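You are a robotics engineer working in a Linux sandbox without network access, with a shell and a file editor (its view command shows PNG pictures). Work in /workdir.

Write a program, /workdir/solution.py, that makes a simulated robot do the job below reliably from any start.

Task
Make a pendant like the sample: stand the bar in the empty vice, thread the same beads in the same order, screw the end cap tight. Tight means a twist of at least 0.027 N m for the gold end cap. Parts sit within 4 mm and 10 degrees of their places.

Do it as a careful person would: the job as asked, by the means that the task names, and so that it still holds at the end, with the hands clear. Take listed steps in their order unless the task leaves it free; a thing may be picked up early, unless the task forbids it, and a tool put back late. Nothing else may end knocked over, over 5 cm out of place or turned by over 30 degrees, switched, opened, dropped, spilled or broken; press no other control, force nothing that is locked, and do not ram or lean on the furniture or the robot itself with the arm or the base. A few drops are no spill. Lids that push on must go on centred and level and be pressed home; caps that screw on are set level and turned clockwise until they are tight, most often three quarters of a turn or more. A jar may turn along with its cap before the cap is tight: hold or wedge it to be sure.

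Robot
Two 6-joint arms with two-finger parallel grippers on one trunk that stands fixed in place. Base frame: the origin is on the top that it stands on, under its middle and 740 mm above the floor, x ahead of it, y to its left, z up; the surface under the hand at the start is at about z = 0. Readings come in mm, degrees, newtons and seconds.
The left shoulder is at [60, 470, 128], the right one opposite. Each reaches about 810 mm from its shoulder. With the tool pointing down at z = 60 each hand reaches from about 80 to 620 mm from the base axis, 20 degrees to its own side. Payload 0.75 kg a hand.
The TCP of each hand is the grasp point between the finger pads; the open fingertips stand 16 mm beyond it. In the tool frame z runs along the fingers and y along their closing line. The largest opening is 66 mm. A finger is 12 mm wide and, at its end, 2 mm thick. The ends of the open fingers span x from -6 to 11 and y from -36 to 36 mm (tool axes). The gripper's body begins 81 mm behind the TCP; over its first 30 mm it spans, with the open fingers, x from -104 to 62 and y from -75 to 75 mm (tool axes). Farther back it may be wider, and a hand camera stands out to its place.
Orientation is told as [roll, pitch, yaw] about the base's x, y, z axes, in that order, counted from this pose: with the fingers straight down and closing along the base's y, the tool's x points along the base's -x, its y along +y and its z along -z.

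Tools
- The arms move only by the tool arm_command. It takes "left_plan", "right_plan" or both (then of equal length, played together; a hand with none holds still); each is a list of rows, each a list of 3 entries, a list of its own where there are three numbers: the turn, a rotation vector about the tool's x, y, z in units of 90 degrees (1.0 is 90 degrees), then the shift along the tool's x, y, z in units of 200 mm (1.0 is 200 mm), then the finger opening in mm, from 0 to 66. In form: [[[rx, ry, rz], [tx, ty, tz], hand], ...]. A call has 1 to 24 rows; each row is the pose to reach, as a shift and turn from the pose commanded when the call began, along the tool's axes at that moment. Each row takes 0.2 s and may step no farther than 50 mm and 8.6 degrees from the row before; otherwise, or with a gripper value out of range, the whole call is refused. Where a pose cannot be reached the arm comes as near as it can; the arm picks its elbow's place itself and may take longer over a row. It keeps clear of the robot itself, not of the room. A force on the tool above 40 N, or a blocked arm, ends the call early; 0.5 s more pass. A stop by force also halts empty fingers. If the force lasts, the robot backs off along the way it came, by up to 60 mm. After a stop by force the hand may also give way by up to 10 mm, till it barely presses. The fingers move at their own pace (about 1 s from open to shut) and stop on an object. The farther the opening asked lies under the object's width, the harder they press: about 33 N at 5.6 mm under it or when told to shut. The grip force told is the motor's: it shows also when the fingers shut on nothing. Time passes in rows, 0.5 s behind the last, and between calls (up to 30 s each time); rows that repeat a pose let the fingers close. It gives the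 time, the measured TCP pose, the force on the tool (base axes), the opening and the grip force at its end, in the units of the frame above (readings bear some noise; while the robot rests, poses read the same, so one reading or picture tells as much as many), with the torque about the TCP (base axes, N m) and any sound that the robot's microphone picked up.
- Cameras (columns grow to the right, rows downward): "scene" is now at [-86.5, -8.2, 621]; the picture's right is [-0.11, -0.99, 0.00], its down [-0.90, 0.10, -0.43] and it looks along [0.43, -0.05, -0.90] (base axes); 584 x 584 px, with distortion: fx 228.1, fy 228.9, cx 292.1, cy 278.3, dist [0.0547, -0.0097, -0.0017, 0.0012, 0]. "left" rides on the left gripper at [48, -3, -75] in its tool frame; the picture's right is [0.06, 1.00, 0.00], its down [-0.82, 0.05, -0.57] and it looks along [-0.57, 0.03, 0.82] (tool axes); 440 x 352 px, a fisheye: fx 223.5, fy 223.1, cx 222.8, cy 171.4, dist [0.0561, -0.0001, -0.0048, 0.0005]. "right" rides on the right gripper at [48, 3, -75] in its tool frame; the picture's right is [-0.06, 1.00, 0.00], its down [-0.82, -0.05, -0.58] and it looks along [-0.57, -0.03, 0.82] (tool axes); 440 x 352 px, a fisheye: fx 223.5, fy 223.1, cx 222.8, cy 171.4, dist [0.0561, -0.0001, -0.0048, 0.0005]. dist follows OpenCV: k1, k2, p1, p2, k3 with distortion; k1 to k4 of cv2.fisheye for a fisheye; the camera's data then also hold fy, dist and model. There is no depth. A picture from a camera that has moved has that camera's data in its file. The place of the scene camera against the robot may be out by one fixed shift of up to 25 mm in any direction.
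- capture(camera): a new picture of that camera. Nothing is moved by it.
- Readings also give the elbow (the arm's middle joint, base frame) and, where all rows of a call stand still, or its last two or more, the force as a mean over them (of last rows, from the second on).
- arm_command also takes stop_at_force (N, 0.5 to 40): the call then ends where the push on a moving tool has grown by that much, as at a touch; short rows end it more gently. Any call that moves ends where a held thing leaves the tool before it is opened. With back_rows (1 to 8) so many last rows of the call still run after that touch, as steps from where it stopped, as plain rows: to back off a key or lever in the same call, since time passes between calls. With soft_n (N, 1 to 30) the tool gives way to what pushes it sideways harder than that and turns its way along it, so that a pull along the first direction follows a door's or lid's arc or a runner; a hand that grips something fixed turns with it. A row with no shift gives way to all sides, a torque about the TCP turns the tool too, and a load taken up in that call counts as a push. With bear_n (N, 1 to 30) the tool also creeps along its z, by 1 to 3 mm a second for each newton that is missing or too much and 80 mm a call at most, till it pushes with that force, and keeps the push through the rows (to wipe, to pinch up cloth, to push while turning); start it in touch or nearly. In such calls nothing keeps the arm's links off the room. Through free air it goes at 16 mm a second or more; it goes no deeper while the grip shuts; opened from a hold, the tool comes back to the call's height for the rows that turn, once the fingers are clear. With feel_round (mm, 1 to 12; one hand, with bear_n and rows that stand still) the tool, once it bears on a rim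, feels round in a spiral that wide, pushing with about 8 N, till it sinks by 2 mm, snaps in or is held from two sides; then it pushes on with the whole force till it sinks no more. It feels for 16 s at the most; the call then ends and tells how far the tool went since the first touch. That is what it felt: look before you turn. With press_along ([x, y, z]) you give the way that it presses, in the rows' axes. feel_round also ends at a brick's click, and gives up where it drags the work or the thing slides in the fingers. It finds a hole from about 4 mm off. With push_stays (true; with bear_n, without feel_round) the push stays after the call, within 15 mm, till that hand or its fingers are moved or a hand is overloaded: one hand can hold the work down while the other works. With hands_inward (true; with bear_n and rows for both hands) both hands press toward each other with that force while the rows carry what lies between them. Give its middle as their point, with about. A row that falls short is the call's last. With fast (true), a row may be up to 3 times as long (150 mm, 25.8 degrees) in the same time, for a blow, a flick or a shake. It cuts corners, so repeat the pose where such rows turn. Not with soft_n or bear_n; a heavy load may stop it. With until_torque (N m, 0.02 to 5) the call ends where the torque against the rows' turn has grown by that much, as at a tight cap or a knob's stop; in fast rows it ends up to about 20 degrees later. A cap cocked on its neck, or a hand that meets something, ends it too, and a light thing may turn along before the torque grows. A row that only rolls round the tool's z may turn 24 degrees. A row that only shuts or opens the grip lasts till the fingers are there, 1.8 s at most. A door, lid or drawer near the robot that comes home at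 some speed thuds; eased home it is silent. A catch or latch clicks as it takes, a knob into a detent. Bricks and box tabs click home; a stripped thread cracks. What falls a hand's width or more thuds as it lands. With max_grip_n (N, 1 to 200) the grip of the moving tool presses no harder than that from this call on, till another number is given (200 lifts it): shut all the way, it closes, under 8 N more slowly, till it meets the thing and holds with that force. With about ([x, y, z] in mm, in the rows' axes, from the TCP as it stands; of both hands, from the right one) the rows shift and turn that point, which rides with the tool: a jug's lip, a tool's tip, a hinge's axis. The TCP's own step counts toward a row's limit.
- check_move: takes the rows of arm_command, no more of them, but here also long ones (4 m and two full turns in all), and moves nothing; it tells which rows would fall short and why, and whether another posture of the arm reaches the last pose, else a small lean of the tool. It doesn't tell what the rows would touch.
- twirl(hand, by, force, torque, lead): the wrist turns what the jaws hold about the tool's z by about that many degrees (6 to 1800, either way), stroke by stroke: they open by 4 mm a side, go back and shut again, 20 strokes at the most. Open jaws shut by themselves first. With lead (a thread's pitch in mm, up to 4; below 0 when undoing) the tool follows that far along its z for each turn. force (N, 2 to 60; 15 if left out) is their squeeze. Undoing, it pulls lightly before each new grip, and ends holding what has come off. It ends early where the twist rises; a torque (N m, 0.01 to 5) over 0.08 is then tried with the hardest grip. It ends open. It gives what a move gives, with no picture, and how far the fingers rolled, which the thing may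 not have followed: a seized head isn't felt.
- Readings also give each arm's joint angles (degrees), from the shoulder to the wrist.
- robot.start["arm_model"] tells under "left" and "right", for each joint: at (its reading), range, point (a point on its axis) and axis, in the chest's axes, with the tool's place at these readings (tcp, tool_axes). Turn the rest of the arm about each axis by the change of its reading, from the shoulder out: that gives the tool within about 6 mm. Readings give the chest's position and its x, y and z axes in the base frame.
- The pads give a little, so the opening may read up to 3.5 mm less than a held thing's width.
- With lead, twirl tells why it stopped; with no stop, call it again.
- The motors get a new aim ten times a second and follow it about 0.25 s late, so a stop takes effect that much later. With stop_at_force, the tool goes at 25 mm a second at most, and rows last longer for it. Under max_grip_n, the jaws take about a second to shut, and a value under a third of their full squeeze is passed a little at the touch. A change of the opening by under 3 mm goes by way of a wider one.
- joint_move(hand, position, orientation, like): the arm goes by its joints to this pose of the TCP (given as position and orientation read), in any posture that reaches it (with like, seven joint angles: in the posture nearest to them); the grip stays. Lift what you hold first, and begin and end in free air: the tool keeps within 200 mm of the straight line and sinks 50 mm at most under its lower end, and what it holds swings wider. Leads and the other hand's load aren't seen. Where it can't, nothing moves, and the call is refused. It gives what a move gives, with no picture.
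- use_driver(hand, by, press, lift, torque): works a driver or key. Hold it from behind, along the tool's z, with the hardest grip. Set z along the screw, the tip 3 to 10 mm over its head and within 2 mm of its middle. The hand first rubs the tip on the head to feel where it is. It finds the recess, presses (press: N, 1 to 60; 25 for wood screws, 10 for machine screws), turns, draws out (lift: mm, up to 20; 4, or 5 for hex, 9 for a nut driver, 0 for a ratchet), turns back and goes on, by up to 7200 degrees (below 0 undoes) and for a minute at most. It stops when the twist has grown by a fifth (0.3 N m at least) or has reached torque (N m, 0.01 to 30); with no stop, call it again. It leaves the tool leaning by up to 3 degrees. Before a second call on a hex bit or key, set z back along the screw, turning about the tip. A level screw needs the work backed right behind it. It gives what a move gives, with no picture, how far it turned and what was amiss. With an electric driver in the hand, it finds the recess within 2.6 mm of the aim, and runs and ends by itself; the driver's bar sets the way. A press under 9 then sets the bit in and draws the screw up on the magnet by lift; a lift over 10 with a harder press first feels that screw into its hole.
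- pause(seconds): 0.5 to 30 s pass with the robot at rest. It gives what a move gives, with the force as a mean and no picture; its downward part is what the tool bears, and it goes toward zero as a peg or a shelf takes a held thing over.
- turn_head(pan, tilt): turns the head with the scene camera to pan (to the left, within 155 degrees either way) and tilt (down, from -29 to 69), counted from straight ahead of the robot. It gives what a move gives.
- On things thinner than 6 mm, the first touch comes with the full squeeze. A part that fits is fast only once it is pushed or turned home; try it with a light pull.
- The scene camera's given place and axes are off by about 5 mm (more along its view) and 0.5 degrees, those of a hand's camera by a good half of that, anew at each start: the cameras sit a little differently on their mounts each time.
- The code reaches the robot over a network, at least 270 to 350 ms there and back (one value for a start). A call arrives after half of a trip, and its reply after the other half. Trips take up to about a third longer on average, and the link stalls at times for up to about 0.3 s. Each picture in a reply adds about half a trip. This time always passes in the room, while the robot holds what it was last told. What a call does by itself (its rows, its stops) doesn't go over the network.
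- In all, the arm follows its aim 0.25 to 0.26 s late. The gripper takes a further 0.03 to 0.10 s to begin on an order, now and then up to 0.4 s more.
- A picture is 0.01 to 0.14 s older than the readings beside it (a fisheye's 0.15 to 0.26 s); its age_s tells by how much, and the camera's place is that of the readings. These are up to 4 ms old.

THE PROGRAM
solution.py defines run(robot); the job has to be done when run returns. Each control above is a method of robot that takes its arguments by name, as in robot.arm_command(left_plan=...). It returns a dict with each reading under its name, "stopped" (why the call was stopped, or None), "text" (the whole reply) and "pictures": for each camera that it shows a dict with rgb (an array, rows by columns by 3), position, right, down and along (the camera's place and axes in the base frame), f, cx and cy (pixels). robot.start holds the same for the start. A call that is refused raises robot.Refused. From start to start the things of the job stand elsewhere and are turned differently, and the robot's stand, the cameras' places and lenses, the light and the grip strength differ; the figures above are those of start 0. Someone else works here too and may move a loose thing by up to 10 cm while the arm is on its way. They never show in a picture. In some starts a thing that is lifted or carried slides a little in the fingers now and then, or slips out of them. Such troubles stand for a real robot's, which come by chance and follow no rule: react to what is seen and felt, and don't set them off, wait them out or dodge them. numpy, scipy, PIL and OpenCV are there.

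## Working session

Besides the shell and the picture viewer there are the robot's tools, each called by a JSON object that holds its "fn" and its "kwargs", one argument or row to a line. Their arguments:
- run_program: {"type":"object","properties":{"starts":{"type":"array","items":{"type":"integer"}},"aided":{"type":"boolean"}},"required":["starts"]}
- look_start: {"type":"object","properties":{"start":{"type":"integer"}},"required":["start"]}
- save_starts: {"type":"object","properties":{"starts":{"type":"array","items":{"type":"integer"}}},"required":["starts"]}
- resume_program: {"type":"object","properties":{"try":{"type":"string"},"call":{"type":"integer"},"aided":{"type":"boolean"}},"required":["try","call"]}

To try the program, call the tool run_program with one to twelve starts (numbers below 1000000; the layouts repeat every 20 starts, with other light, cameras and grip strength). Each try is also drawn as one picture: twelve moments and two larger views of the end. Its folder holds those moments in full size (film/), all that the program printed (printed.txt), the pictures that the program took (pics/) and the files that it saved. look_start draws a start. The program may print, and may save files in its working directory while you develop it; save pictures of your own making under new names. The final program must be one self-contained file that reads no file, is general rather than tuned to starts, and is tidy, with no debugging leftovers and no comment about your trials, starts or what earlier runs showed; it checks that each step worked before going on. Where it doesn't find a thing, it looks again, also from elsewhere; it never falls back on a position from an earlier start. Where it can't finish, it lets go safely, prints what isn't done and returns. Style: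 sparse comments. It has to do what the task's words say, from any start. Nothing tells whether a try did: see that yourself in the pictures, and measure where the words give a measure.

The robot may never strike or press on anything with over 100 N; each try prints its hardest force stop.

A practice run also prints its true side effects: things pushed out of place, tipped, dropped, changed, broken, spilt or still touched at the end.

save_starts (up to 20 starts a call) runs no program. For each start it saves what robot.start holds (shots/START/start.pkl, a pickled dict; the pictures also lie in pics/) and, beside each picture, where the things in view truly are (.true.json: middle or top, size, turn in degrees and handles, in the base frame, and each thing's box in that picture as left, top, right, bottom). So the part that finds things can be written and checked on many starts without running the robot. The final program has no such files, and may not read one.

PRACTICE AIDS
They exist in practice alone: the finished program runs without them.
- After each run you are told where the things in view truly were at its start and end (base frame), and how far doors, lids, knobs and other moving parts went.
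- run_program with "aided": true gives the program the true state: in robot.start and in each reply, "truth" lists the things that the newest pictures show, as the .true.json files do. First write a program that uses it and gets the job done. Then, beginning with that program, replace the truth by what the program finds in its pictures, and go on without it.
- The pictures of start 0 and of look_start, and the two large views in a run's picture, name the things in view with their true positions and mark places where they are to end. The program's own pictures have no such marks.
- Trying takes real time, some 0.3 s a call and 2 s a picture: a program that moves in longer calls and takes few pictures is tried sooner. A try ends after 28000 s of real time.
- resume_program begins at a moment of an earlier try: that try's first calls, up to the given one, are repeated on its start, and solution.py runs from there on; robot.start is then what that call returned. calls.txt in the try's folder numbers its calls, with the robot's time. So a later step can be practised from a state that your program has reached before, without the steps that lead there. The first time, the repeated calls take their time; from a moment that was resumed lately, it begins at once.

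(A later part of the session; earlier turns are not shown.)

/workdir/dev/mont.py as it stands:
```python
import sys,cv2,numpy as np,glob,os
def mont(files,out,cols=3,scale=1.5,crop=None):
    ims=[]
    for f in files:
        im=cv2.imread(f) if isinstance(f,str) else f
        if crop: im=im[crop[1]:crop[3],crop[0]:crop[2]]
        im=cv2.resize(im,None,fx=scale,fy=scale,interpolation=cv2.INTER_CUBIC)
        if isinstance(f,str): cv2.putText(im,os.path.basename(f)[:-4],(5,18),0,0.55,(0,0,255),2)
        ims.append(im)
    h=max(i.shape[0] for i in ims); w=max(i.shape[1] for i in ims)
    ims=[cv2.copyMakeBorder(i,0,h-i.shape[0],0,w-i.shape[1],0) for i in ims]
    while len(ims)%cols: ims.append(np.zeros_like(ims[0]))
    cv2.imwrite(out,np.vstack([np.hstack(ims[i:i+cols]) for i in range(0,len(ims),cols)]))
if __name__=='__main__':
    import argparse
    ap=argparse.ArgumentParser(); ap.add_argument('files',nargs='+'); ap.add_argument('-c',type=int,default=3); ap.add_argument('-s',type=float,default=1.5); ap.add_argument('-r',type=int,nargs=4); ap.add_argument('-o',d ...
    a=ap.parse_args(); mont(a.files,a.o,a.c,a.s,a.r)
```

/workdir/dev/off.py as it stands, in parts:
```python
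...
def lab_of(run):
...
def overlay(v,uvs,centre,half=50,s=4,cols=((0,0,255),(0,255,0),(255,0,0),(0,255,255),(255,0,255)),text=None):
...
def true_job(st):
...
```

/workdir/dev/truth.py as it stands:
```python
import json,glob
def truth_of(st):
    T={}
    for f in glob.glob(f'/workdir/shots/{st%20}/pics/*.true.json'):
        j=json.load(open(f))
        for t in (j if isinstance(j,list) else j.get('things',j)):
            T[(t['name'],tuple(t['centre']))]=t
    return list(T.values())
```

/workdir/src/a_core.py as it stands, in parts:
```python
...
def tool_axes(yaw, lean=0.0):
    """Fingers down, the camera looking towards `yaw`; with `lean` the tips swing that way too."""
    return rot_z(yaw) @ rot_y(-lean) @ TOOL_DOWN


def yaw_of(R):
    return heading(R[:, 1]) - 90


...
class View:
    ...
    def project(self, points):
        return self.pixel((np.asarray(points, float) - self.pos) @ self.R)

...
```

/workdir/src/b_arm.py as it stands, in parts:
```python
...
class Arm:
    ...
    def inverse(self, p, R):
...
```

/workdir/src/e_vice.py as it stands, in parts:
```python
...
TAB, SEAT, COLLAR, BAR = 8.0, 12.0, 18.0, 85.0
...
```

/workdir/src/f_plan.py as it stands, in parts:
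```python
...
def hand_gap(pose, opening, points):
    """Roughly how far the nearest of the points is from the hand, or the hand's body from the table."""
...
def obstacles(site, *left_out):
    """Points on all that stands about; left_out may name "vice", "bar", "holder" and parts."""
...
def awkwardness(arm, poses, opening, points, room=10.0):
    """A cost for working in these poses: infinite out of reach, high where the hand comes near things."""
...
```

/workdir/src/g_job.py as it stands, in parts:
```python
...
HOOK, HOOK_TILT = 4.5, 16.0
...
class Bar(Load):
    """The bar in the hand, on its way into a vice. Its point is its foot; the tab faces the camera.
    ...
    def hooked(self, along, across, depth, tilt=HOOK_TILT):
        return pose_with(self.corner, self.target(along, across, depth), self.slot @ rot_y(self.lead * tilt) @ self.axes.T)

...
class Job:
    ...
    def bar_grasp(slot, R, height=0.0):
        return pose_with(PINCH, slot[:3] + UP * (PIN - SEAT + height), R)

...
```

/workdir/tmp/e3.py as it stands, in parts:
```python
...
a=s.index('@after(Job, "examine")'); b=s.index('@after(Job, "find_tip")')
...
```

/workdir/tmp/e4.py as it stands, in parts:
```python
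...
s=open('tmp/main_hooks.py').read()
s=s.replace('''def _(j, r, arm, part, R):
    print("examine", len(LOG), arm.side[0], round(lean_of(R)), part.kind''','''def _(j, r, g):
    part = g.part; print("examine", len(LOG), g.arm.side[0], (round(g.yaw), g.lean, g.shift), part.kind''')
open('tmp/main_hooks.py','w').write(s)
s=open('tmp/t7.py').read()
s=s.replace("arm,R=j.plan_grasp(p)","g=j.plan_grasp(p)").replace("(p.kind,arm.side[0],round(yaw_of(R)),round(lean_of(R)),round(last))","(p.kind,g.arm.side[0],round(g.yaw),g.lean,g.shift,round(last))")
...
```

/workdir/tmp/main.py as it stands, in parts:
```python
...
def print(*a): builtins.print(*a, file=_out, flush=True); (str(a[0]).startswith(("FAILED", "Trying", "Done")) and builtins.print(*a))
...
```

```bash
cd /workdir; for r in 039_start79 039_start97 039_start82 039_start84; do echo == $r; grep -vE "stroke|grip|push|followed|threaded|off_rod|   turn" runs/$r/out.txt | cut -c1-230 ; done
```

```text
== 039_start79
parts [('purple', 199), ('green', 199), ('blue', 199), ('silver', 197), ('pink', 196), ('silver', 194), ('orange', 174), ('teal', 124), ('gold', 97)] vice [279.66  75.19  35.4    6.54  -0.     0.  ]
sample 1.81 [ 1.4 -1.   0. ]
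sample 1.92 [0.5 0.5 0. ]
The sample, from the vice up: silver, teal, purple, orange, blue, silver
vice 17 [279.84  75.22  35.3    6.33  -0.     0.  ] [280  76  24] y6 t0
bar plan left -90 lean 10
vice 20 [279.86  75.37  35.24   6.59  -0.     0.01] [280  76  24] y6 t0
  seen 22 [10.4   0.15 38.5 ] swivel 5 twist 2 0.9 yaw 4 [273  63  90] y-180 t16 [279.9  75.4  35.2   6.6]
  peck 75 -7.5 [ 3.9 -8.5 -0.2] 3.5>4.3 2.9>3.0 1.7>3.1 0.5>0.4 -0.8>0.4 -2.0>0.2 -3.2>0.2
  seen 24 [10.62  0.15 38.7 ] swivel 6 twist 2 0.9 yaw 6 [274  57  89] y-178 t17 [280.5  75.4  35.2   6.2]
  peck 99 0 [ 3.7 -0.3  2.9] 1.1>1.3 -0.1>1.1 -1.3>-0.2 -2.5>-1.8 -3.7>-2.7 -4.9>-2.8 -6.1>-2.9
  slide 2.0 [282  71  69] y-174 t7
  seen 27 [10.33  0.15 38.73] swivel 6 twist 4 0.8 yaw 4 [274  58  89] y-174 t17 [280.2  75.5  35.    6.3]
  peck 124 -7.5 [ 3.6 -7.5 -0.2] 8.0>7.0 3.5>3.4 2.1>1.1 -0.1>0.3 -1.3>0.2 -2.5>0.2
  seen 29 [10.25  0.15 38.96] swivel 6 twist 4 0.9 yaw 6 [272  59  90] y-171 t17 [279.4  76.2  35.    6.5]
  peck 149 0.6 [4.8 0.2 3.1] 11.0>7.5 3.5>2.9 1.6>0.6 -0.6>0.0 -1.8>-1.4 -3.0>-2.9 -4.2>-3.1
  slide 2.0 [281  73  68] y-174 t6
  seen 32 [ 9.8   0.15 39.01] swivel 5 twist 4 1.0 yaw 7 [273  60  90] y-174 t16 [279.6  76.2  34.9   6.6]
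  peck 179 -7.5 [  2.7 -10.   -0.1] 11.0>8.3 3.5>2.1 1.3>2.2 0.1>0.0 -1.2>0.1 -2.4>-0.0 -3.6>0.1
  seen 34 [ 9.89  0.15 39.15] swivel 5 twist 4 0.9 yaw 6 [272  59  90] y-175 t17 [279.5  76.4  34.8   6.5]
  peck 205 -0.6 [ 4.5 -0.2  3.2] 2.6>2.6 1.4>2.0 0.2>-0.5 -1.7>-0.6 -2.9>-2.4 -4.1>-2.8 -5.3>-3.2
  slide 2.0 [281  73  68] y-174 t7
  seen 37 [ 9.59  0.15 39.18] swivel 5 twist 4 1.1 yaw 7 [272  59  90] y-174 t16 [279.6  76.3  34.8   6.5]
  peck 236 -7.5 [ 3.  -9.8  0.3] 8.0>6.4 3.5>3.5 2.2>1.4 0.2>0.1 -1.1>-0.1 -2.3>-0.1 -3.5>-0.3
  seen 39 [ 9.7   0.15 38.87] swivel 5 twist 3 1.0 yaw 7 [272  60  90] y-175 t17 [278.7  77.   34.8   6.2]
  peck 263 0 [ 5.  -0.4  3.1] 0.9>0.5 -0.7>0.3 -1.9>-0.4 -3.1>-2.7 -4.3>-2.8 -5.5>-2.9 -6.7>-3.1
  slide 2.5 [280  74  68] y-174 t6
  seen 42 [ 9.55  0.15 38.88] swivel 5 twist 6 0.9 yaw 4 [271  60  89] y-174 t16 [278.8  76.8  34.8   6.7]
  peck 295 -7.5 [ 3.9 -8.4 -0.3] 11.0>8.2 3.5>1.6 1.0>2.1 -0.2>0.6 -1.4>0.4 -2.6>0.4 -3.8>0.3
  seen 44 [ 9.59  0.15 39.2 ] swivel 5 twist 5 1.2 yaw 7 [271  61  89] y-173 t16 [278.3  77.6  34.7   6.3]
  peck 321 1.2 [4.5 0.3 3.1] 3.5>2.5 1.8>2.2 0.6>-0.2 -1.4>-0.3 -2.6>-1.9 -3.8>-2.9 -5.0>-3.1
  slide 1.5 [279  75  68] y-174 t5
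stations {'left': (0, -60)}
  rod 48 [-0.3  0.1 73.5] 0.82 [278  78  66] y-174 t0
examine 50 l (-60, 0, 0, 28.0) silver True [350.2 -14.    4. ] up 2.1 [350 -15   4] y-1 t0
  peck 54 [1.  0.2] out 0.6 rod [-0.1 -0.1 73.5] 0.9 load [ 1.5  0.1 13. ] | 76.5>75.6 71.0>73.1 66.7>73.0 66.6>72.9
  peck 57 [-0.3 -0. ] IN  9.0 rod [-0.1  0.  73.5] 0.8 load [ 1.4  0.1 13. ] | 83.5>80.0 76.5>76.7 71.0>72.1 65.8>64.5
examine 64 l (-45, 0, 0, 28.0) teal True [259.3 305.6   5.5] up 3.07 [261 306   6] y8 t0
  peck 68 [-1.6 -0.5] IN  4.8 rod [-0.2  0.4 73.5] 0.7 load [ 2.6  0.2 12. ] | 76.5>75.6 71.0>68.7
examine 75 r (60, 0, 0, 28.0) purple True [ 208.7 -127.    17.5] up 3.2 [ 209 -126   18] y-109 t0
  down purple [  79. -100.    6.] 0
examine 77 l (-90, 0, 0, 28.0) purple True [  81.1 -100.9    5.5] up 3.28 [  79 -101    6] y-82 t0
  peck 81 [-1.9 -0.3] IN  8.5 rod [-0.3  0.4 73. ] 0.9 load [ 2.7  0.3 12. ] | 76.0>76.1 70.5>69.0 64.5>64.5
examine 88 r (60, 0, 0, 28.0) orange True [ 246.9 -169.1    5.5] up 3.09 [ 247 -169    6] y14 t0
  down orange [  79. -100.    6.] 0
examine 90 l (-60, 0, 0, 28.0) orange True [ 80.7 -99.9   5.5] up 2.61 [  79 -100    6] y41 t0
  peck 94 [-0.8 -0.5] IN  7.8 rod [-0.2  0.3 73. ] 0.7 load [ 2.8  0.2 10.8] | 76.0>75.8 70.5>72.0 65.7>65.2
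examine 101 l (-45, 0, 0, 28.0) blue True [378.8  83.1   5.5] up 3.61 [379  83   6] y139 t0
  peck 105 [-0.7 -0.3] IN  10.3 rod [-0.3  0.6 73.5] 0.8 load [ 1.4  0.3 11.9] | 76.5>76.3 71.0>71.4 65.1>63.2
examine 112 l (-165, 0, 0, 28.0) silver True [227.5  98.8  16. ] up 1.44 [227  99  16] y66 t0 [278  79  46] y5 t0
  peck 116 [-0.   0.1] IN  8.2 rod [-0.2  0.3 73.5] 0.5 load [ 2.6  0.3 12.3] | 76.5>77.5 71.2>71.8 65.5>65.3
examine 123 l (-45, 0, 0, 28.0) gold True [304.6 178.8  18.5] up 1.62 [305 179  18] y-77 t0
  caught True [279  78 115] y-93 t1
  peck 129 [ 0.2 -0.4] IN  2.8 rod [-0.2  0.3 73. ] 0.5 load [ 1.1  0.3 10.7] | 70.9>70.5 64.5>69.4 64.5>69.4 80.4>76.4 82.4>79.8 75.9>76.7
  tighten 905 0.097 turned 1475 [0.21 0.16 0.22 0.25 0.23 0.2  0.25 0.23 0.18 0.25 0.22 0.2  0.23 0.19 0.18 0.24 0.22 0.22 0.24 0.18] 0.121 -4.9 [277  75 109] y-108 t1 [278  76  24] y-6 t0
Done: the cap took a twist of 0.097 N m.
== 039_start97
parts [('purple', 224), ('blue', 174), ('silver', 174), ('green', 172), ('orange', 169), ('silver', 152), ('pink', 151), ('teal', 149), ('gold', 60)] vice [229.91 195.61  22.76  50.32  -0.    -0.  ]
sample 2.59 [1.4 3.1 0. ]
sample 1.99 [1.4 2.  0. ]
The sample, from the vice up: silver, teal, purple, orange, blue, silver
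vice 17 [230.78 196.56  22.72  50.44  -0.    -0.  ] [230 195  12] y-129 t0
bar plan left -90 lean 10
vice 20 [230.54 196.29  22.68  50.56  -0.    -0.  ] [230 195  12] y-129 t0
  seen 22 [ 8.1   0.3  40.33] swivel 11 twist 1 1.2 yaw 49 [247 193  79] y-130 t16 [230.5 196.3  22.7  50.6]
  peck 74 -7.5 [  3.1 -10.1  -1.3] 3.5>3.9 2.1>1.8 0.6>1.6 -0.6>1.5 -1.8>1.3
  seen 24 [ 7.89  0.45 41.74] swivel 13 twist -5 1.0 yaw 57 [246 195  81] y-126 t16 [230.7 195.9  22.6  50.6]
  peck 98 0 [ 3.7 -0.   3.1] 8.0>7.9 3.5>3.7 2.9>2.4 1.2>0.9 -0.3>-0.2 -1.5>-1.9 -3.1>-3.1
  slide 1.0 [229 195  54] y-130 t1
stations {'left': (0, -60)}
  rod 28 [-0.1  0.1 73. ] 0.71 [230 195  54] y-130 t0
examine 30 r (45, 0, 0, 28.0) silver True [ 341.7 -147.     4. ] up 1.33 [ 342 -146    4] y89 t0 [218 107  16] y-92 t0
  down silver [203. -41.  16.] -1
examine 32 l (-75, 0, 0, 28.0) silver True [200.6 -37.8  16. ] up 1.68 [199 -40  16] y115 t0 [218 107  16] y-92 t0
  peck 36 [0.6 0. ] IN  8.5 rod [-0.1  0.2 73. ] 0.7 load [ 3.4  0.4 12. ] | 76.0>75.1 71.9>72.3 69.0>68.5 65.3>64.5
examine 43 r (60, 0, 0, 28.0) teal True [337.5 -87.2   5.5] up 3.19 [337 -87   6] y-114 t0
  down teal [239. -59.  18.] -1
examine 45 l (-75, 0, 0, 28.0) teal True [240.1 -58.6  17.5] up 2.54 [238 -60  18] y-107 t0
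  peck 49 [ 0.4 -0.4] IN  5.9 rod [-0.1  0.3 73. ] 0.8 load [-0.   0.5 12.3] | 76.0>75.4 72.9>70.9 67.7>67.1
examine 56 l (-60, 0, 0, 28.0) purple True [149.1  25.7  17.5] up 2.97 [148  24  18] y42 t0
  peck 60 [ 1.2 -0.8] out -0.0 rod [-0.2  0.2 73. ] 0.7 load [ 2.8  0.5 11.5] | 76.0>75.4 72.2>73.3 70.0>73.1 69.8>73.0
  peck 63 [-0.3  0.1] IN  4.6 rod [-0.1  0.4 73. ] 0.6 load [ 2.8  0.5 11.5] | 83.0>83.1 76.0>75.8 72.2>71.8 68.5>68.4
examine 70 l (-45, 0, 0, 28.0) orange True [387.7  54.2   5.5] up 2.93 [387  53   6] y92 t0
  peck 74 [-0.4  0.1] IN  7.1 rod [ 0.3 -0.1 73. ] 0.4 load [ 2.6  0.5 11.3] | 76.0>75.0 71.6>70.7 67.5>65.9
examine 81 l (-45, 0, 0, 28.0) blue True [468.1  54.2   5.5] up 3.46 [467  53   6] y-127 t0
  peck 85 [0.2 0.1] out 4.1 rod [ 0.2  0.1 73.5] 0.4 load [ 0.9  0.5 14.5] | 76.5>75.4 72.3>72.0 68.7>69.4 66.2>69.3 66.1>69.4
  peck 88 [ 0.  -0.1] out 4.0 rod [-0.   0.2 73.5] 0.5 load [ 0.9  0.5 14.5] | 83.5>82.6 76.5>74.9 71.8>71.3 68.0>69.5 66.3>69.5 66.2>69.5
  peck 91 [-1.8 -0.5] out 3.8 rod [ 1.6 -0.9 73. ] 0.4 load [ 0.9  0.5 14.5] | 83.5>82.1 76.0>74.3 71.8>70.8 67.5>69.1 65.9>69.2 65.9>69.2
  peck 94 [-1.8  1. ] out 3.7 rod [ 2.1 -1.7 73. ] 0.5 load [ 0.9  0.5 14.5] | 83.0>82.5 76.0>76.4 73.3>72.0 68.7>69.5 66.2>69.2 65.9>69.3
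  peck 97 [-0.3 -0.6] out 3.9 rod [ 2.7 -2.3 73. ] 0.5 load [ 1.   0.5 14.5] | 83.0>81.8 76.0>76.3 72.8>72.5 69.1>69.4 66.1>69.1 65.8>69.1
  peck 100 [0.3 0. ] out 4.3 rod [ 2.7 -2.2 73.5] 0.5 load [ 1.   0.5 14.5] | 83.0>82.0 76.5>77.0 73.7>74.2 70.8>69.7 66.4>69.1 65.8>69.2
  peck 103 [0.2 0.2] out 4.0 rod [ 2.8 -2.5 73. ] 0.5 load [ 1.   0.5 14.5] | 83.5>83.0 76.0>75.3 72.0>71.4 68.0>69.4 66.0>69.0 65.6>69.0
  peck 106 [-0.7 -0.5] out 4.1 rod [ 2.7 -2.4 73. ] 0.4 load [ 1.1  0.5 14.5] | 83.0>82.7 76.0>75.5 72.3>71.2 67.9>69.2 65.9>69.0 65.7>68.9
  peck 109 [-0.7  0.4] out 3.5 rod [ 2.9 -2.6 72.5] 0.6 load [ 1.   0.5 14.5] | 83.0>81.9 75.5>75.1 71.8>71.5 68.2>69.5 66.1>69.0 65.6>69.0
  peck 112 [ 2.3 -0.1] out 4.4 rod [ 2.8 -2.2 73.5] 0.5 load [ 1.   0.5 14.5] | 82.5>82.0 76.5>76.4 73.3>72.6 69.2>69.3 65.9>69.2 65.8>69.1
  peck 115 [1.4 0.4] IN  6.3 rod [ 2.8 -2.5 73. ] 0.5 load [ 0.9  0.5 14.5] | 83.5>81.4 76.0>76.0 73.0>71.7 68.3>66.7
examine 122 l (0, -24, -2.5, 28.0) silver True [219.  107.9  16. ] up 3.58 [230 195  34] y132 t0 [218 107  16] y-92 t0
  down silver [346. 186.   4.] -24
examine 124 l (-45, 0, 0, 28.0) silver True [340.8 180.8   4. ] up 2.16 [230 195  34] y132 t0 [340 180   4] y-138 t0
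  peck 128 [1.2 0.3] IN  4.8 rod [-0.5  0.3 73. ] 0.3 load [ 2.6  0.8 13.7] | 76.0>75.3 72.6>71.8 68.5>68.2
examine 135 r (75, 0, 0, 28.0) gold True [ 135.9 -180.    18.5] up 2.16 [ 136 -179   18] y-51 t0
  down gold [220. -20.  18.] 0
examine 137 l (-75, 0, 0, 28.0) gold True [220.7 -19.1  18.5] up 2.11 [219 -20  18] y-56 t0
  caught False [234 195 105] y-41 t1
  peck 143 [0.2 0.3] out -3.2 rod [-0.4  0.5 73. ] 0.6 load [ 1.2  0.2 11.5] | 76.0>75.9 72.6>73.2 69.9>72.7 69.4>72.6 83.6>83.1
  caught False [236 195 105] y-42 t1
  peck 148 [0.8 0.9] out -2.8 rod [-0.1 -0.1 73. ] 0.6 load [ 1.2  0.4 11.5] | 83.0>81.8 76.0>75.4 72.2>72.8 69.5>72.7 69.4>72.7 83.7>82.6
  caught True [232 195 102] y-43 t1
  peck 153 [ 0.7 -0. ] IN  3.2 rod [-0.6  0.3 73.5] 0.7 load [ 1.2  0.6 11.5] | 73.5>72.6 69.3>70.1 66.8>69.8 66.5>69.8 80.8>79.7 76.3>76.8
  tighten 1018 0.069 turned 1459 [0.17 0.15 0.22 0.16 0.18 0.22 0.13 0.15 0.17 0.17 0.21 0.14 0.25 0.13 0.13 0.15 0.08 0.19 0.23 0.14] 0.1 39.4 [230 195  97] y-56 t1 [229 195  12] y-140 t0
Done: the cap took a twist of 0.069 N m.
== 039_start82
parts [('green', 224), ('gold', 220), ('teal', 199), ('orange', 174), ('pink', 174), ('blue', 173), ('silver', 127), ('purple', 124), ('silver', 102)] vice [293.47  14.28  35.21  74.13   0.    -0.  ]
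sample 2.03 [0.8 0.  0. ]
sample 2.1 [0.6 1.2 0. ]
The sample, from the vice up: silver, teal, purple, orange, blue, silver
vice 17 [293.91  14.43  35.15  74.57  -0.     0.  ] [294  15  24] y74 t0
bar plan left -90 lean 10
vice 20 [293.85  14.39  35.1   73.5   -0.    -0.  ] [294  15  24] y74 t0
  seen 22 [ 7.48  0.   41.02] swivel 12 twist 1 1.7 yaw 72 [307   2  86] y-107 t17 [293.8  14.4  35.1  73.5]
  peck 74 -7.5 [ 5.7 -7.3 -0.4] 3.5>2.9 1.6>1.0 -0.2>0.5 -1.4>0.5 -2.6>0.4
  seen 24 [ 7.34  0.15 41.48] swivel 14 twist 1 1.6 yaw 74 [304   3  88] y-105 t16 [293.   14.3  34.9  74.1]
  peck 90 0 [ 3.7 -0.2  3.2] 11.0>4.6 14.0>9.0 3.5>4.0 3.0>1.5 0.3>-1.1 -2.3>-1.3 -3.5>-3.2
  slide 11.5 [293  15  65] y-106 t2
  seen 27 [ 7.49  0.15 41.44] swivel 14 twist 1 1.8 yaw 74 [302   3  88] y-106 t16 [293.   14.5  34.8  74.3]
  peck 121 -7.5 [ 3.2 -8.3 -0.2] 8.0>3.8 11.0>5.6 3.5>3.5 1.5>0.8 -0.4>0.3 -1.6>0.0 -2.8>0.2
  seen 29 [ 8.01  0.   41.47] swivel 13 twist 5 1.8 yaw 69 [303   3  87] y-110 t16 [292.8  14.4  34.7  74.1]
  peck 141 0.6 [2.9 0.1 3.3] 11.0>5.9 3.5>3.2 1.7>0.5 -0.7>1.2 -1.9>-1.9 -3.1>-2.2 -4.3>-3.3
  slide 0.5 [294  15  66] y-106 t1
stations {'left': (0, -60), 'right': (6, -195)}
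  rod 33 [-0.3 -0.1 73.5] 1.03 [294  14  66] y-106 t0
examine 35 l (-75, 0, 0, 28.0) silver True [160.1   8.4  16. ] up 2.88 [160   8  16] y11 t0 [303 107  16] y-148 t0
  peck 39 [-0.3 -0.7] IN  6.2 rod [-0.1 -0.2 73. ] 1.1 load [ 2.1  0.4 13.1] | 76.0>78.5 71.3>71.2 64.5>66.8
examine 46 l (-75, 0, 0, 28.0) teal True [188.8 -39.4  17.5] up 2.36 [189 -40  18] y-61 t0
  peck 50 [ 1.6 -0.2] IN  5.1 rod [-0.3  0.3 73.5] 1.0 load [ 3.   0.2 12. ] | 76.5>76.3 71.0>73.6 66.6>73.5 66.5>68.4
examine 57 r (60, 0, 0, 28.0) purple True [ 209.  -214.9    5.5] up 3.37 [ 209 -214    6] y113 t0
  peck 61 [-1.3  0.7] IN  6.9 rod [ 0.3 -0.4 73. ] 0.7 load [ 2.9  0.3 10.6] | 76.0>73.5 66.5>66.1
examine 68 l (-45, 0, 0, 28.0) orange True [366.7 172.6   5.5] up 3.15 [366 173   6] y-39 t0
  peck 72 [ 2.3 -0.5] out 1.1 rod [-0.4  0.5 73.5] 0.7 load [ 2.3  0.2 11.6] | 76.5>74.6 71.0>72.6 65.6>72.4 65.4>72.4
  peck 75 [ 2.2 -0.1] out 1.2 rod [-0.2  0.2 73.5] 0.7 load [ 2.3  0.2 11.6] | 83.5>77.4 76.5>76.3 71.0>72.6 65.6>72.3 65.3>72.3
  peck 78 [0.5 0.2] out 0.8 rod [-0.6 -0.2 73. ] 0.7 load [ 2.3  0.1 11.6] | 83.5>76.0 76.0>74.6 70.5>72.4 65.4>72.3 65.3>72.2
  peck 81 [ 1.3 -0.1] out 0.8 rod [-0.2 -0.3 73. ] 0.8 load [ 2.4  0.2 11.6] | 83.0>78.4 76.0>75.7 70.5>72.6 65.6>72.5 65.5>72.2
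  peck 84 [-0.7 -0.5] IN  7.4 rod [-0.1 -0.3 73. ] 0.8 load [ 2.3  0.2 11.6] | 83.0>74.3 76.0>75.5 70.5>70.4 64.5>65.6
examine 91 r (0, -12, 5, 28.0) blue True [324.6 -76.7   7. ] 10 2.34 [325 -77   7] y-85 t90
examine 93 r (-5, -33, 2.5, 28.0) blue True [324.3 -76.8   7. ] 10 1.98 [325 -77   7] y-85 t90
  down blue [199.  61.  18.] 37
examine 95 l (-75, 0, 0, 28.0) blue True [199.   58.8  17.5] up 3.17 [199  58  18] y-83 t0
  peck 99 [-0.2 -0.1] IN  7.7 rod [-0.2 -0.1 74. ] 0.7 load [ 3.2  0.3 11.7] | -31.7>-32.4 77.0>75.3 71.5>71.2 65.5>66.3
Trying again: the blue part sits askew in the fingers
  down blue [401. -40.   6.] 14
examine 106 r (45, 0, 0, 28.0) blue True [403.4 -41.    5.5] up 3.54 [403 -41   6] y-66 t0
  peck 110 [-0.5  0.4] IN  4.6 rod [ 2.  -0.9 72.5] 0.6 load [ 3.5  0.1 11.6] | 75.5>73.8 70.0>67.9
examine 117 l (30, 0, 5, 28.0) silver True [301.6 106.8  16. ] up 1.37 [294  15  46] y25 t0 [303 107  16] y-148 t0
  down silver [198. -20.  16.] -1
examine 119 l (-75, 0, 0, 28.0) silver True [200.1 -19.9  16. ] up 2.1 [294  15  46] y25 t0 [200 -20  16] y109 t0
  peck 123 [-0.3  0.1] IN  8.5 rod [-0.3  0.1 73.5] 0.7 load [ 3.4  0.2 13.1] | 76.5>77.2 71.0>72.0 65.0>65.0
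examine 130 l (-75, 0, 0, 28.0) gold True [111.5  88.3   6.5] up 1.7 [111  88   6] y97 t0
  caught True [295  14 114] y110 t0
  peck 136 [-0.  -0.7] IN  1.7 rod [-0.6  0.6 72.5] 0.9 load [ 1.4  0.4 11. ] | 64.0>70.7 64.0>70.4 81.4>77.5 83.4>77.9 85.4>78.9 76.9>77.3
  tighten 880 0.056 turned 1491 [0.18 0.19 0.21 0.18 0.14 0.18 0.13 0.17 0.17 0.17 0.19 0.15 0.18 0.18 0.18 0.17 0.2  0.19 0.17 0.16] 0.114 65.3 [292  11 109] y98 t2 [293  14  24] y64 t0
Done: the cap took a twist of 0.056 N m.
== 039_start84
parts [('green', 199), ('blue', 199), ('teal', 196), ('pink', 190), ('purple', 174), ('orange', 149), ('silver', 99), ('gold', 95), ('silver', 59)] vice [276.72 107.22  29.84 104.2   -0.01  13.73]
sample 2.55 [ 2.1 -0.9  0. ]
sample 1.7 [1.4 1.5 0. ]
The sample, from the vice up: silver, teal, purple, orange, blue, silver
vice 17 [276.69 106.37  29.75 104.15  -0.02  13.69] [273 107  19] y-77 t14
vice 23 [283.05 104.31  29.22 102.68   0.25  12.05] [280 105  18] y-78 t12
vice 24 [287.46 105.48  23.84 104.09   0.    -0.  ] [287 106  12] y-78 t0
bar plan left -90 lean 10
vice 27 [287.47 105.73  23.7  103.99   0.     0.  ] [287 106  12] y-78 t0
  seen 29 [ 8.62  0.   40.31] swivel 12 twist 0 2.2 yaw 104 [300 118  81] y-77 t16 [287.5 105.7  23.7 104. ]
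  peck 110 -7.5 [ 2.8 -8.9  0.5] 3.5>4.6 3.5>2.7 1.5>2.2 0.3>-0.4 -1.6>-0.4 -2.8>-0.5 -4.0>-0.5
  seen 31 [ 9.08 -0.15 39.7 ] swivel 13 twist 1 2.2 yaw 102 [298 117  79] y-78 t16 [288.  105.2  23.4 103.1]
  peck 133 0 [5.5 0.6 3.2] 8.0>6.8 3.5>2.2 1.0>0.3 -0.9>-1.3 -2.5>-1.9 -3.7>-3.0 -4.9>-3.2
  slide 0.0 [286 106  54] y-78 t1
stations {'left': (0, -60)}
  rod 35 [ 0.  -0.3 73. ] 0.79 [287 107  54] y-78 t0
examine 37 r (90, 0, 0, 28.0) silver True [  48.  -195.6    4. ] up 1.32 [ 131 -143    4] y-103 t0 [  48 -196    4] y130 t0
  down silver [187.  79.  16.] -1
examine 39 l (-75, 0, 0, 28.0) silver True [178.8  78.4  17.5] 150 1.02 [ 131 -143    4] y-103 t0 [178  79  16] y117 t0
examine 41 l (315, -33, 0, 28.0) silver True [178.3  78.7  16. ] up 2.96 [ 131 -143    4] y-103 t0 [178  79  16] y117 t0
examine 43 l (-75, 0, 0, 28.0) silver True [178.8  78.7  16. ] up 1.59 [ 131 -143    4] y-103 t0 [178  79  16] y117 t0
  peck 47 [0.3 0.8] IN  8.8 rod [ 0.1 -0.3 73.5] 0.7 load [ 1.7  0.2 13.3] | 76.5>77.0 71.1>70.7 65.0>64.7
examine 54 l (-75, 0, 0, 28.0) teal True [116.3  48.9  17.5] up 2.32 [116  50  18] y173 t0
  peck 58 [0.5 0.5] IN  8.2 rod [-0.  -0.  73.5] 0.8 load [ 2.7  0.  11.7] | 76.5>76.7 71.0>71.2 65.4>65.3
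examine 65 r (30, 0, 0, 28.0) purple True [ 353.7 -161.6    5.5] up 3.48 [ 353 -162    6] y-141 t0
  down purple [180.  61.  18.] -1
examine 67 l (-75, 0, 0, 28.0) purple True [178.7  58.6  17.5] up 2.9 [178  59  18] y-81 t0
  peck 71 [-0.1  1. ] IN  7.8 rod [ 0.  -0.2 73. ] 0.6 load [ 2.3  0.  12.2] | 76.0>75.1 70.5>69.8 64.5>65.2
examine 78 r (45, 0, 0, 28.0) orange True [ 315.9 -150.6    5.5] up 2.96 [ 316 -151    6] y-54 t0
  down orange [162.  80.  18.] -1
examine 80 l (-75, 0, 0, 28.0) orange True [158.6  78.7  17.5] up 2.89 [158  80  18] y-20 t0
  peck 84 [-0.3 -0.1] IN  7.9 rod [ 0.  -0.2 72.5] 0.5 load [ 2.   0.2 12.1] | 75.5>75.7 70.0>69.2 64.0>64.6
examine 91 l (-45, 0, 0, 28.0) blue True [115.7  -9.6  17.5] up 3.04 [115  -8  18] y-78 t0
  peck 95 [-0.2  0.3] IN  8.0 rod [ 0.2 -0.1 73. ] 0.5 load [ 3.1  0.  12.4] | 76.0>74.8 70.5>70.9 65.2>65.0
examine 102 r (90, 0, 0, 28.0) silver True [ 131.4 -143.9    4. ] up 1.55 [ 131 -143    4] y-103 t0 [287 107  34] y140 t0
  down silver [139.  60.  16.] -1
examine 104 l (-75, 0, 0, 28.0) silver True [138.4  57.6  16. ] up 2.19 [137  58  16] y-117 t0 [287 107  34] y140 t0
  peck 108 [-1.   0.7] IN  9.8 rod [-0.4  0.  73. ] 0.5 load [ 2.2  0.  14.1] | 76.0>76.6 70.5>70.6 64.8>63.2
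examine 115 l (-90, 24, 0, 28.0) gold True [135.9 251.4  18.5] up 2.1 [135 249  18] y-16 t0
  down gold [420. 119.   6.] 24
examine 117 l (-45, 0, 0, 28.0) gold True [421.  118.6   6.5] up 1.64 [421 119   6] y30 t0
  caught True [289 107 101] y15 t1
  peck 123 [-0.2  0.1] IN  1.7 rod [-0.4  0.3 72.5] 0.8 load [-0.4  0.1 10.2] | 70.0>70.5 64.7>70.2 64.4>70.3 81.3>78.1 83.3>79.2 76.8>77.3
  tighten 755 0.094 turned 1459 [0.19 0.17 0.21 0.2  0.23 0.21 0.21 0.24 0.17 0.17 0.17 0.1  0.12 0.17 0.17 0.17 0.17 0.18 0.2  0.13] 0.08 93.6 [287 105  97] y1 t1 [287 106  12] y-88 t0
Done: the cap took a twist of 0.094 N m.
```

```bash
cd /workdir; cat dev/off.py; cat dev/show.py; grep -nE "push|peck|slide" runs/039_start79/out.txt | head -40
```

```text
import sys,pickle,glob,numpy as np,cv2
sys.path.insert(0,'/workdir/dev')
np.set_printoptions(precision=2,suppress=True,linewidth=200)
for f in sorted(glob.glob('/workdir/src/*.py')): exec(compile(open(f).read(),f,'exec'))
from mont import mont
class FakeRobot:
    def __init__(s,start): s.start=start
def arms_of(st):
    r=FakeRobot(pickle.load(open(f'/workdir/shots/{st}/start.pkl','rb'))); return {s:Arm(r,s) for s in ('left','right')},r
from truth import truth_of
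def survey_of(st):
    d=glob.glob(f'/workdir/runs/'+('009' if st<10 else '010')+f'_start{st}')[0]
    start,log,last=pickle.load(open(d+'/log.pkl','rb'))
    r=FakeRobot(start); arms={s:Arm(r,s) for s in ('left','right')}
    views=[]; T={}
    for side,reply,pic,truth in log:
        a=arms[side]; a.read(reply); v=View(pic); v.arm,v.q,v.width=a,a.q.copy(),a.width; views.append(a.place_view(v))
        for t in truth: T[(t['name'],tuple(t['centre']))]=t
    return arms,views,list(T.values())
def lab_of(run):
    D=pickle.load(open(f'/workdir/runs/{run}/log.pkl','rb'))
    if 'left' not in D['start']['pictures'] or 'right' not in D['start']['pictures']:
        D['start']=pickle.load(open(sorted(glob.glob('/workdir/runs/*_'+run.split('_')[1]+'/log.pkl'))[0],'rb'))['start']
    r=FakeRobot(D['start']); arms={s:Arm(r,s) for s in ('left','right')}
    for a,c in zip(arms.values(),D['cal']): a.offsets,a.flex,a.cam_pos,a.cam_R,a.white=c
    views=[]
    for tag,side,rgb,q,w,truth,qs in D['log']:
        v=View(D['start']['pictures'][side]); v.rgb=rgb; v.arm,v.q,v.width,v.tag,v.truth=arms[side],q,w,tag,truth
        views.append(arms[side].place_view(v))
    def conv(c):
        z=(c[0]+1j*c[1])*D['m'][0]+D['m'][1]; return np.array([z.real,z.imag,c[2]])
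    return arms,views,conv
def overlay(v,uvs,centre,half=50,s=4,cols=((0,0,255),(0,255,0),(255,0,0),(0,255,255),(255,0,255)),text=None):
    c=np.round(centre).astype(int); pad=cv2.copyMakeBorder(np.ascontiguousarray(v.rgb[...,::-1]),300,300,300,300,0)
    c=np.clip(c,-200,600)
    im=cv2.resize(pad[c[1]+300-half:c[1]+300+half,c[0]+300-half:c[0]+300+half],None,fx=s,fy=s,interpolation=cv2.INTER_CUBIC)
    for uv,col in zip(uvs,cols*5):
        for p in np.reshape(uv,(-1,2)):
            if np.isfinite(p).all(): cv2.circle(im,tuple(np.round((p-c+half+.5)*s-.5).astype(int).tolist()),1,col,-1)
    if text: cv2.putText(im,text,(3,14),0,.45,(0,0,255),1,cv2.LINE_AA)
    return im
def true_job(st):
    T=pickle.load(open('/workdir/tmp/truths.pkl','rb'))[st]; r=FakeRobot(pickle.load(open(f'/workdir/shots/{st}/start.pkl','rb'))); j=Job(r); s=j.site
    get=lambda n:[t for t in T if t['name'].startswith(n)][0]
    b=get('beading'); s.board=Board(at_height(b['centre'],BOARD_Z),b['yaw'])
    v=get('bead vice'); s.vice=np.r_[v['centre'][:2],s.board.level(np.array(v['centre']))+VICE_TOP,v['yaw'],0,0]
    if v['tilt']>3:
        c=np.array(v['centre'],float); s.vice[:3]=at_height(c+s.board.outward(c)*(VICE_RADIUS+6-s.board.beyond(c)),VICE_TOP)
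    h=get('pendant bar'); s.holder=np.r_[h['centre'][:2],HOLDER_TOP,h['yaw']]
    s.sample=at_height(get('sample')['centre'],BOARD_Z+VICE_TOP)
    s.parts=[Part(t['name'].split()[0],np.array(t['centre'],float),100) for t in T if t['name'].endswith(('bead','cap'))]
    return j
import sys,pickle,cv2,numpy as np,argparse
sys.path.insert(0,'/workdir/dev')
from mont import mont
ap=argparse.ArgumentParser(); ap.add_argument('run'); ap.add_argument('-t',nargs='*'); ap.add_argument('-a'); ap.add_argument('-c',type=int,default=4); ap.add_argument('-s',type=float,default=1); ap.add_argument('-r',type=int,nargs=4); ap.add_argument('-i',type=int,nargs=2)
a=ap.parse_args()
log=pickle.load(open(f'/workdir/runs/{a.run}/log.pkl','rb'))['log']
ims=[]
for k,e in enumerate(log):
    if a.t and not any(t in e[0] for t in a.t): continue
    if a.a and e[1]!=a.a: continue
    if a.i and not a.i[0]<=k<a.i[1]: continue
    im=np.ascontiguousarray(e[2][...,::-1])
    if a.r: im=im[a.r[1]:a.r[3],a.r[0]:a.r[2]]
    im=cv2.resize(im,None,fx=a.s,fy=a.s,interpolation=cv2.INTER_CUBIC)
    cv2.putText(im,f'{k} {e[0]} {e[1][0]}',(4,16),0,.55,(0,0,255),2); ims.append(im)
mont(ims,'/workdir/tmp/m.png',a.c,1)
10:  peck 75 -7.5 [ 3.9 -8.5 -0.2] 3.5>4.3 2.9>3.0 1.7>3.1 0.5>0.4 -0.8>0.4 -2.0>0.2 -3.2>0.2
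12:  peck 99 0 [ 3.7 -0.3  2.9] 1.1>1.3 -0.1>1.1 -1.3>-0.2 -2.5>-1.8 -3.7>-2.7 -4.9>-2.8 -6.1>-2.9
13:    push [ 6.5 -0.3  3.5]
14:    push [8.2 0.2 4.7]
15:    push [8.  0.2 7. ]
16:    push [8.4 0.  7.7]
17:    push [ 8.4 -0.   8.5]
18:  slide 2.0 [282  71  69] y-174 t7
20:  peck 124 -7.5 [ 3.6 -7.5 -0.2] 8.0>7.0 3.5>3.4 2.1>1.1 -0.1>0.3 -1.3>0.2 -2.5>0.2
22:  peck 149 0.6 [4.8 0.2 3.1] 11.0>7.5 3.5>2.9 1.6>0.6 -0.6>0.0 -1.8>-1.4 -3.0>-2.9 -4.2>-3.1
23:    push [5.6 0.3 3.3]
24:    push [9.  0.2 4.7]
25:    push [8.7 0.  6.7]
26:    push [8.4 0.1 8.5]
27:    push [ 8.3 -0.2  9.1]
28:  slide 2.0 [281  73  68] y-174 t6
30:  peck 179 -7.5 [  2.7 -10.   -0.1] 11.0>8.3 3.5>2.1 1.3>2.2 0.1>0.0 -1.2>0.1 -2.4>-0.0 -3.6>0.1
32:  peck 205 -0.6 [ 4.5 -0.2  3.2] 2.6>2.6 1.4>2.0 0.2>-0.5 -1.7>-0.6 -2.9>-2.4 -4.1>-2.8 -5.3>-3.2
33:    push [ 7.7 -0.4  4. ]
34:    push [ 8.3 -0.3  4.8]
35:    push [8.5 0.1 7.6]
36:    push [ 8.5 -0.1  8.1]
37:    push [ 8.6 -0.4  9.7]
38:  slide 2.0 [281  73  68] y-174 t7
40:  peck 236 -7.5 [ 3.  -9.8  0.3] 8.0>6.4 3.5>3.5 2.2>1.4 0.2>0.1 -1.1>-0.1 -2.3>-0.1 -3.5>-0.3
42:  peck 263 0 [ 5.  -0.4  3.1] 0.9>0.5 -0.7>0.3 -1.9>-0.4 -3.1>-2.7 -4.3>-2.8 -5.5>-2.9 -6.7>-3.1
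43:    push [ 7.7 -0.   3.8]
44:    push [ 8.6 -0.2  5.1]
45:    push [ 8.6 -0.1  8.1]
46:    push [ 8.7 -0.1  8.5]
47:    push [ 8.6 -0.1  9.4]
48:  slide 2.5 [280  74  68] y-174 t6
50:  peck 295 -7.5 [ 3.9 -8.4 -0.3] 11.0>8.2 3.5>1.6 1.0>2.1 -0.2>0.6 -1.4>0.4 -2.6>0.4 -3.8>0.3
52:  peck 321 1.2 [4.5 0.3 3.1] 3.5>2.5 1.8>2.2 0.6>-0.2 -1.4>-0.3 -2.6>-1.9 -3.8>-2.9 -5.0>-3.1
53:    push [ 7.5 -0.2  4. ]
54:    push [ 9.  -0.2  4.6]
55:    push [ 9.1 -0.1  7.7]
56:    push [9.1 0.  8.7]
57:    push [8.7 0.2 9.9]
58:  slide 1.5 [279  75  68] y-174 t5
```

```bash
cd /workdir; cat > tmp/v79.py <<'E'
import sys; sys.path.insert(0,'/workdir/dev')
from off import *
run=sys.argv[1]
arms,views,conv=lab_of(run)
D=pickle.load(open(f'/workdir/runs/{run}/log.pkl','rb'))
ims=[]
for n in [n for n in D['notes'] if n['what']=='bar'][:3]:
    for v in views[n['pic']-2:n['pic']]:
        p,R=v.tool; foot=p+R@n['point']; A=R@n['axes']
        pts=np.array([foot+A@[x,0,z] for x,z in [(-8,0),(8,0),(-8,8),(8,8),(0,8),(0,18)]+[(0,z) for z in (40,50,60,70,80,85)]])
        ims.append(overlay(v,[v.project(pts)],np.array([220,190]),half=150,s=2))
mont(ims,'/workdir/tmp/m.png',3,1)
E
python tmp/v79.py 039_start79
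```

```text
(no output)
```

View /workdir/tmp/m.png

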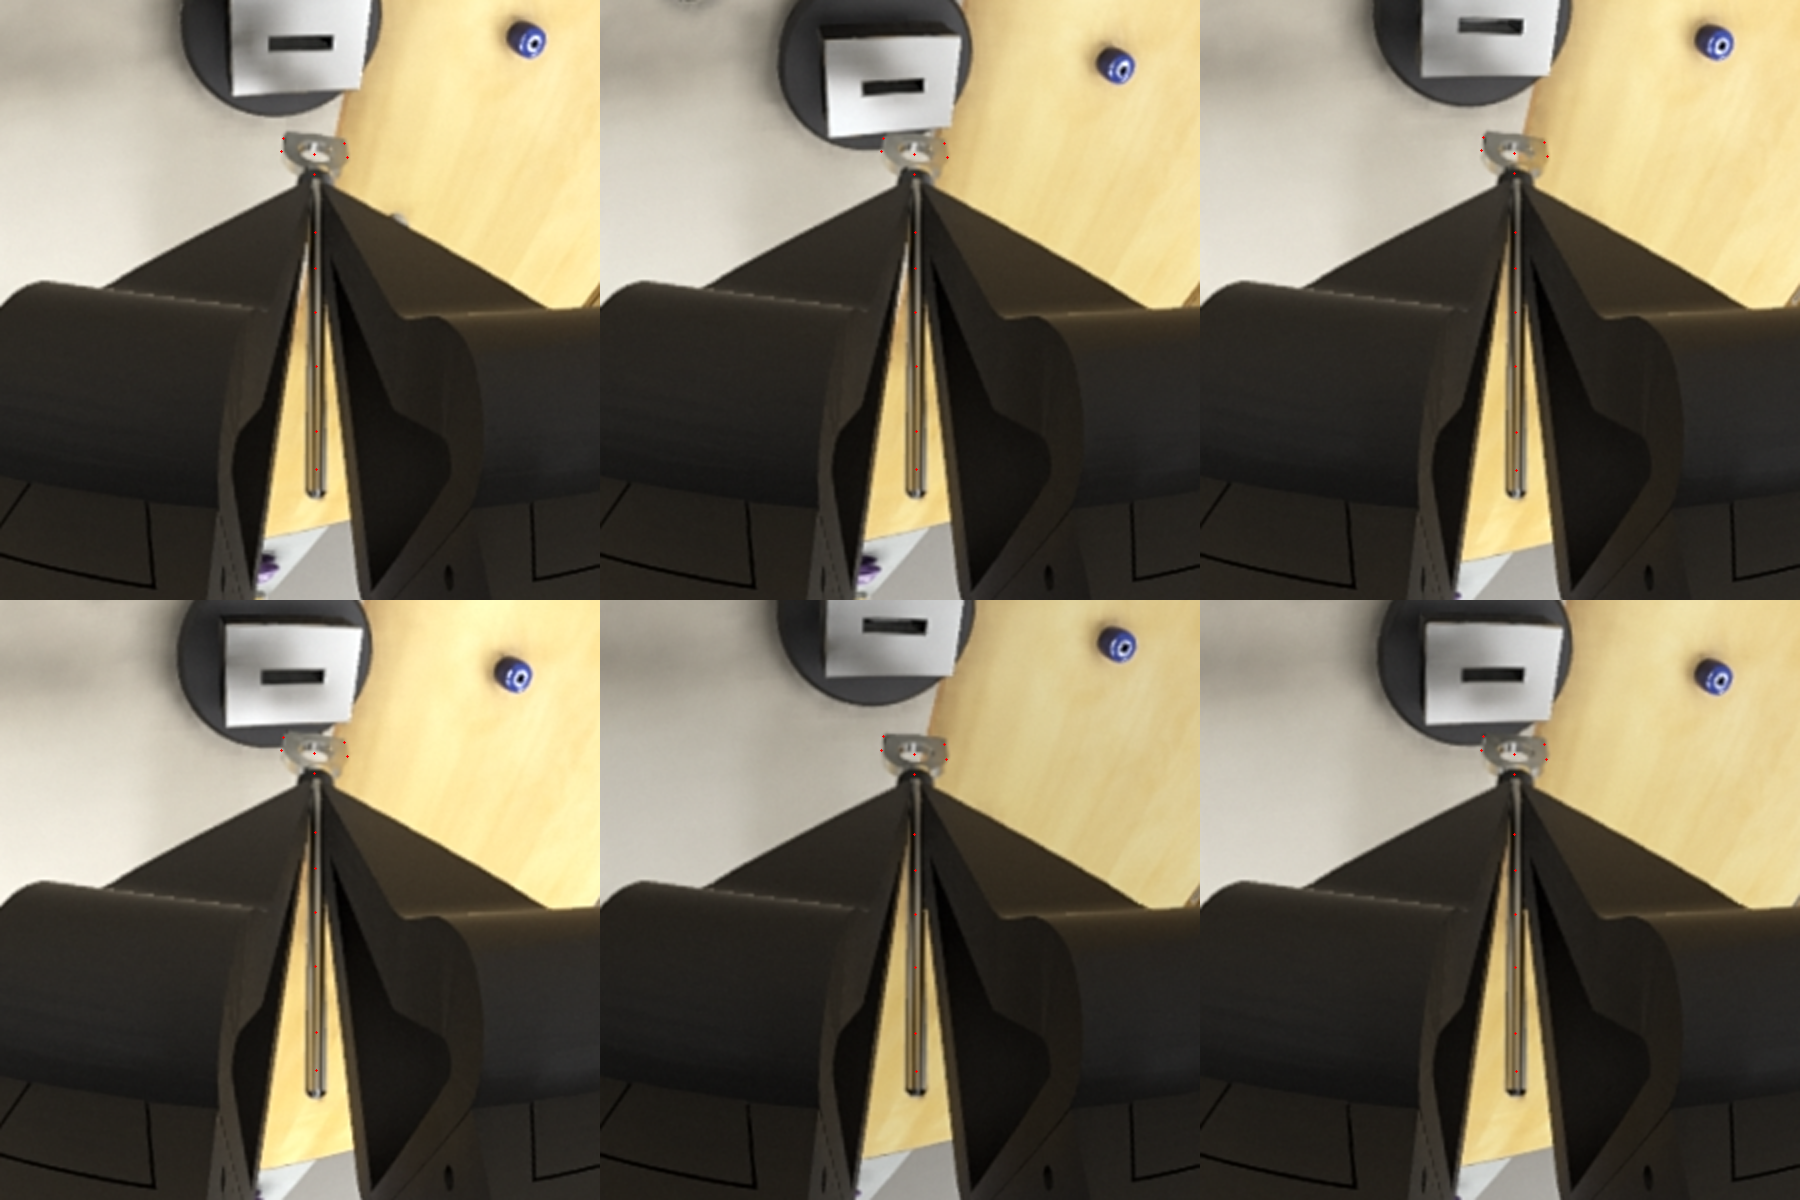

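```bash
cd /workdir; cat > tmp/n16.py <<'E'
import sys; sys.path.insert(0,'/workdir/dev')
from off import *
j=true_job(16); s=j.site
print(s.vice, s.holder, [ (a.upper,a.fore,a.hand,a.shoulder) for a in j.arms])
arm=j.arms[1]
for place,yaw in (((131,-343),72),((137,-341),72),((137,-341),90),((137,-341),55)):
  s.vice=np.r_[place,24,yaw,0,0]
  points=obstacles(s,"bar","holder","vice")
  for lean in (0,5,10,20,28):
    R=tool_axes(s.holder[3]+90,lean)
    bar=Bar(arm,s,j.bar_grasp(s.holder,R))
    out=[]
    for bar.turn in (0,180):
        for bar.lead in (1,-1):
            poses=bar.hooked(HOOK,-8,-14),bar.hooked(TAB,0,SEAT,-3)
            out.append(f"y{yaw_of(poses[1][1]):.0f} l{bar.lead} c{awkwardness(arm,poses,20,points):.0f} g{[round(hand_gap(p,20,points)) for p in poses]} q{arm.inverse(*poses[0]).round().astype(int)}")
    print(place,yaw,lean,*out,sep='\n    ')
E
python tmp/n16.py | head -60
```

```text
[  97. -342.   24. -109.    0.    0.] [ 198.  -43.   26. -180.] [(np.float64(305.9108530274792), np.float64(299.9686816986067), np.float64(199.73489930405253), array([ 60.1, 470.1, 128. ])), (np.float64(305.9325742708677), np.float64(299.99708331915497), np.float64(199.7373525407804), array([  60.1, -469.9,  128. ]))]
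(131, -343)
    72
    0
    y-18 l1 c230 g[35, 0] q[ 61  -8 130  -3  74  80]
    y-18 l-1 c5017 g[-20, 15] q[ 46 -40 148   8  58  60]
    y-198 l1 c6638 g[-26, 15] q[  60  -43  148    4   59 -104]
    y-198 l-1 c232 g[35, 0] q[ 67  -9 131  -1  74 -94]
(131, -343)
    72
    5
    y-18 l1 c230 g[34, 0] q[ 66  -9 131  -7  74  86]
    y-18 l-1 c5845 g[-23, 14] q[ 57 -42 148  -1  57  76]
    y-198 l1 c5848 g[-23, 15] q[  48  -41  148   13   61 -120]
    y-198 l-1 c151 g[35, 1] q[  62   -9  131    2   75 -100]
(131, -343)
    72
    10
    y-18 l1 c231 g[33, 0] q[ 71  -9 132 -11  74  92]
    y-18 l-1 c6637 g[-26, 14] q[ 70 -43 149 -11  58  94]
    y-198 l1 c5316 g[-21, 15] q[  38  -37  147   19   64 -133]
    y-198 l-1 c66 g[35, 2] q[  57   -8  130    6   75 -106]
(131, -343)
    72
    20
    y-18 l1 c234 g[32, 0] q[ 81  -8 132 -18  75 104]
    y-18 l-1 c7059 g[-27, 14] q[ 93 -39 150 -27  65 125]
    y-198 l1 c2833 g[-11, 16] q[  25  -28  146   27   70 -151]
    y-198 l-1 c25 g[36, 6] q[  48   -5  130   12   78 -116]
(131, -343)
    72
    28
    y-18 l1 c193 g[31, 1] q[ 89  -6 133 -23  77 113]
    y-18 l-1 c6492 g[-25, 14] q[107 -32 149 -34  71 142]
    y-198 l1 c1185 g[-4, 18] q[  19  -20  144   30   74 -160]
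    y-198 l-1 c11 g[38, 9] q[  42   -1  129   17   80 -123]
(137, -341)
    72
    0
    y-18 l1 c37 g[38, 4] q[ 60  -7 130  -3  74  79]
    y-18 l-1 c3781 g[-15, 18] q[ 44 -38 147   9  57  58]
    y-198 l1 c5671 g[-22, 18] q[  57  -41  148    5   58 -107]
    y-198 l-1 c40 g[38, 4] q[ 66  -8 130  -2  74 -95]
(137, -341)
    72
    5
    y-18 l1 c39 g[36, 4] q[ 65  -8 130  -7  73  85]
    y-18 l-1 c4898 g[-19, 18] q[ 55 -41 148   0  56  73]
    y-198 l1 c4902 g[-19, 19] q[  46  -39  147   13   60 -122]
    y-198 l-1 c34 g[39, 5] q[  61   -8  130    2   74 -101]
(137, -341)
    72
    10
    y-18 l1 c40 g[36, 4] q[ 70  -8 131 -11  73  91]
    y-18 l-1 c5655 g[-22, 18] q[ 67 -41 149 -10  56  90]
    y-198 l1 c4007 g[-16, 19] q[  37  -35  147   20   63 -134]
    y-198 l-1 c22 g[39, 6] q[  56   -7  129    6   75 -107]
(137, -341)
    72
    20
```

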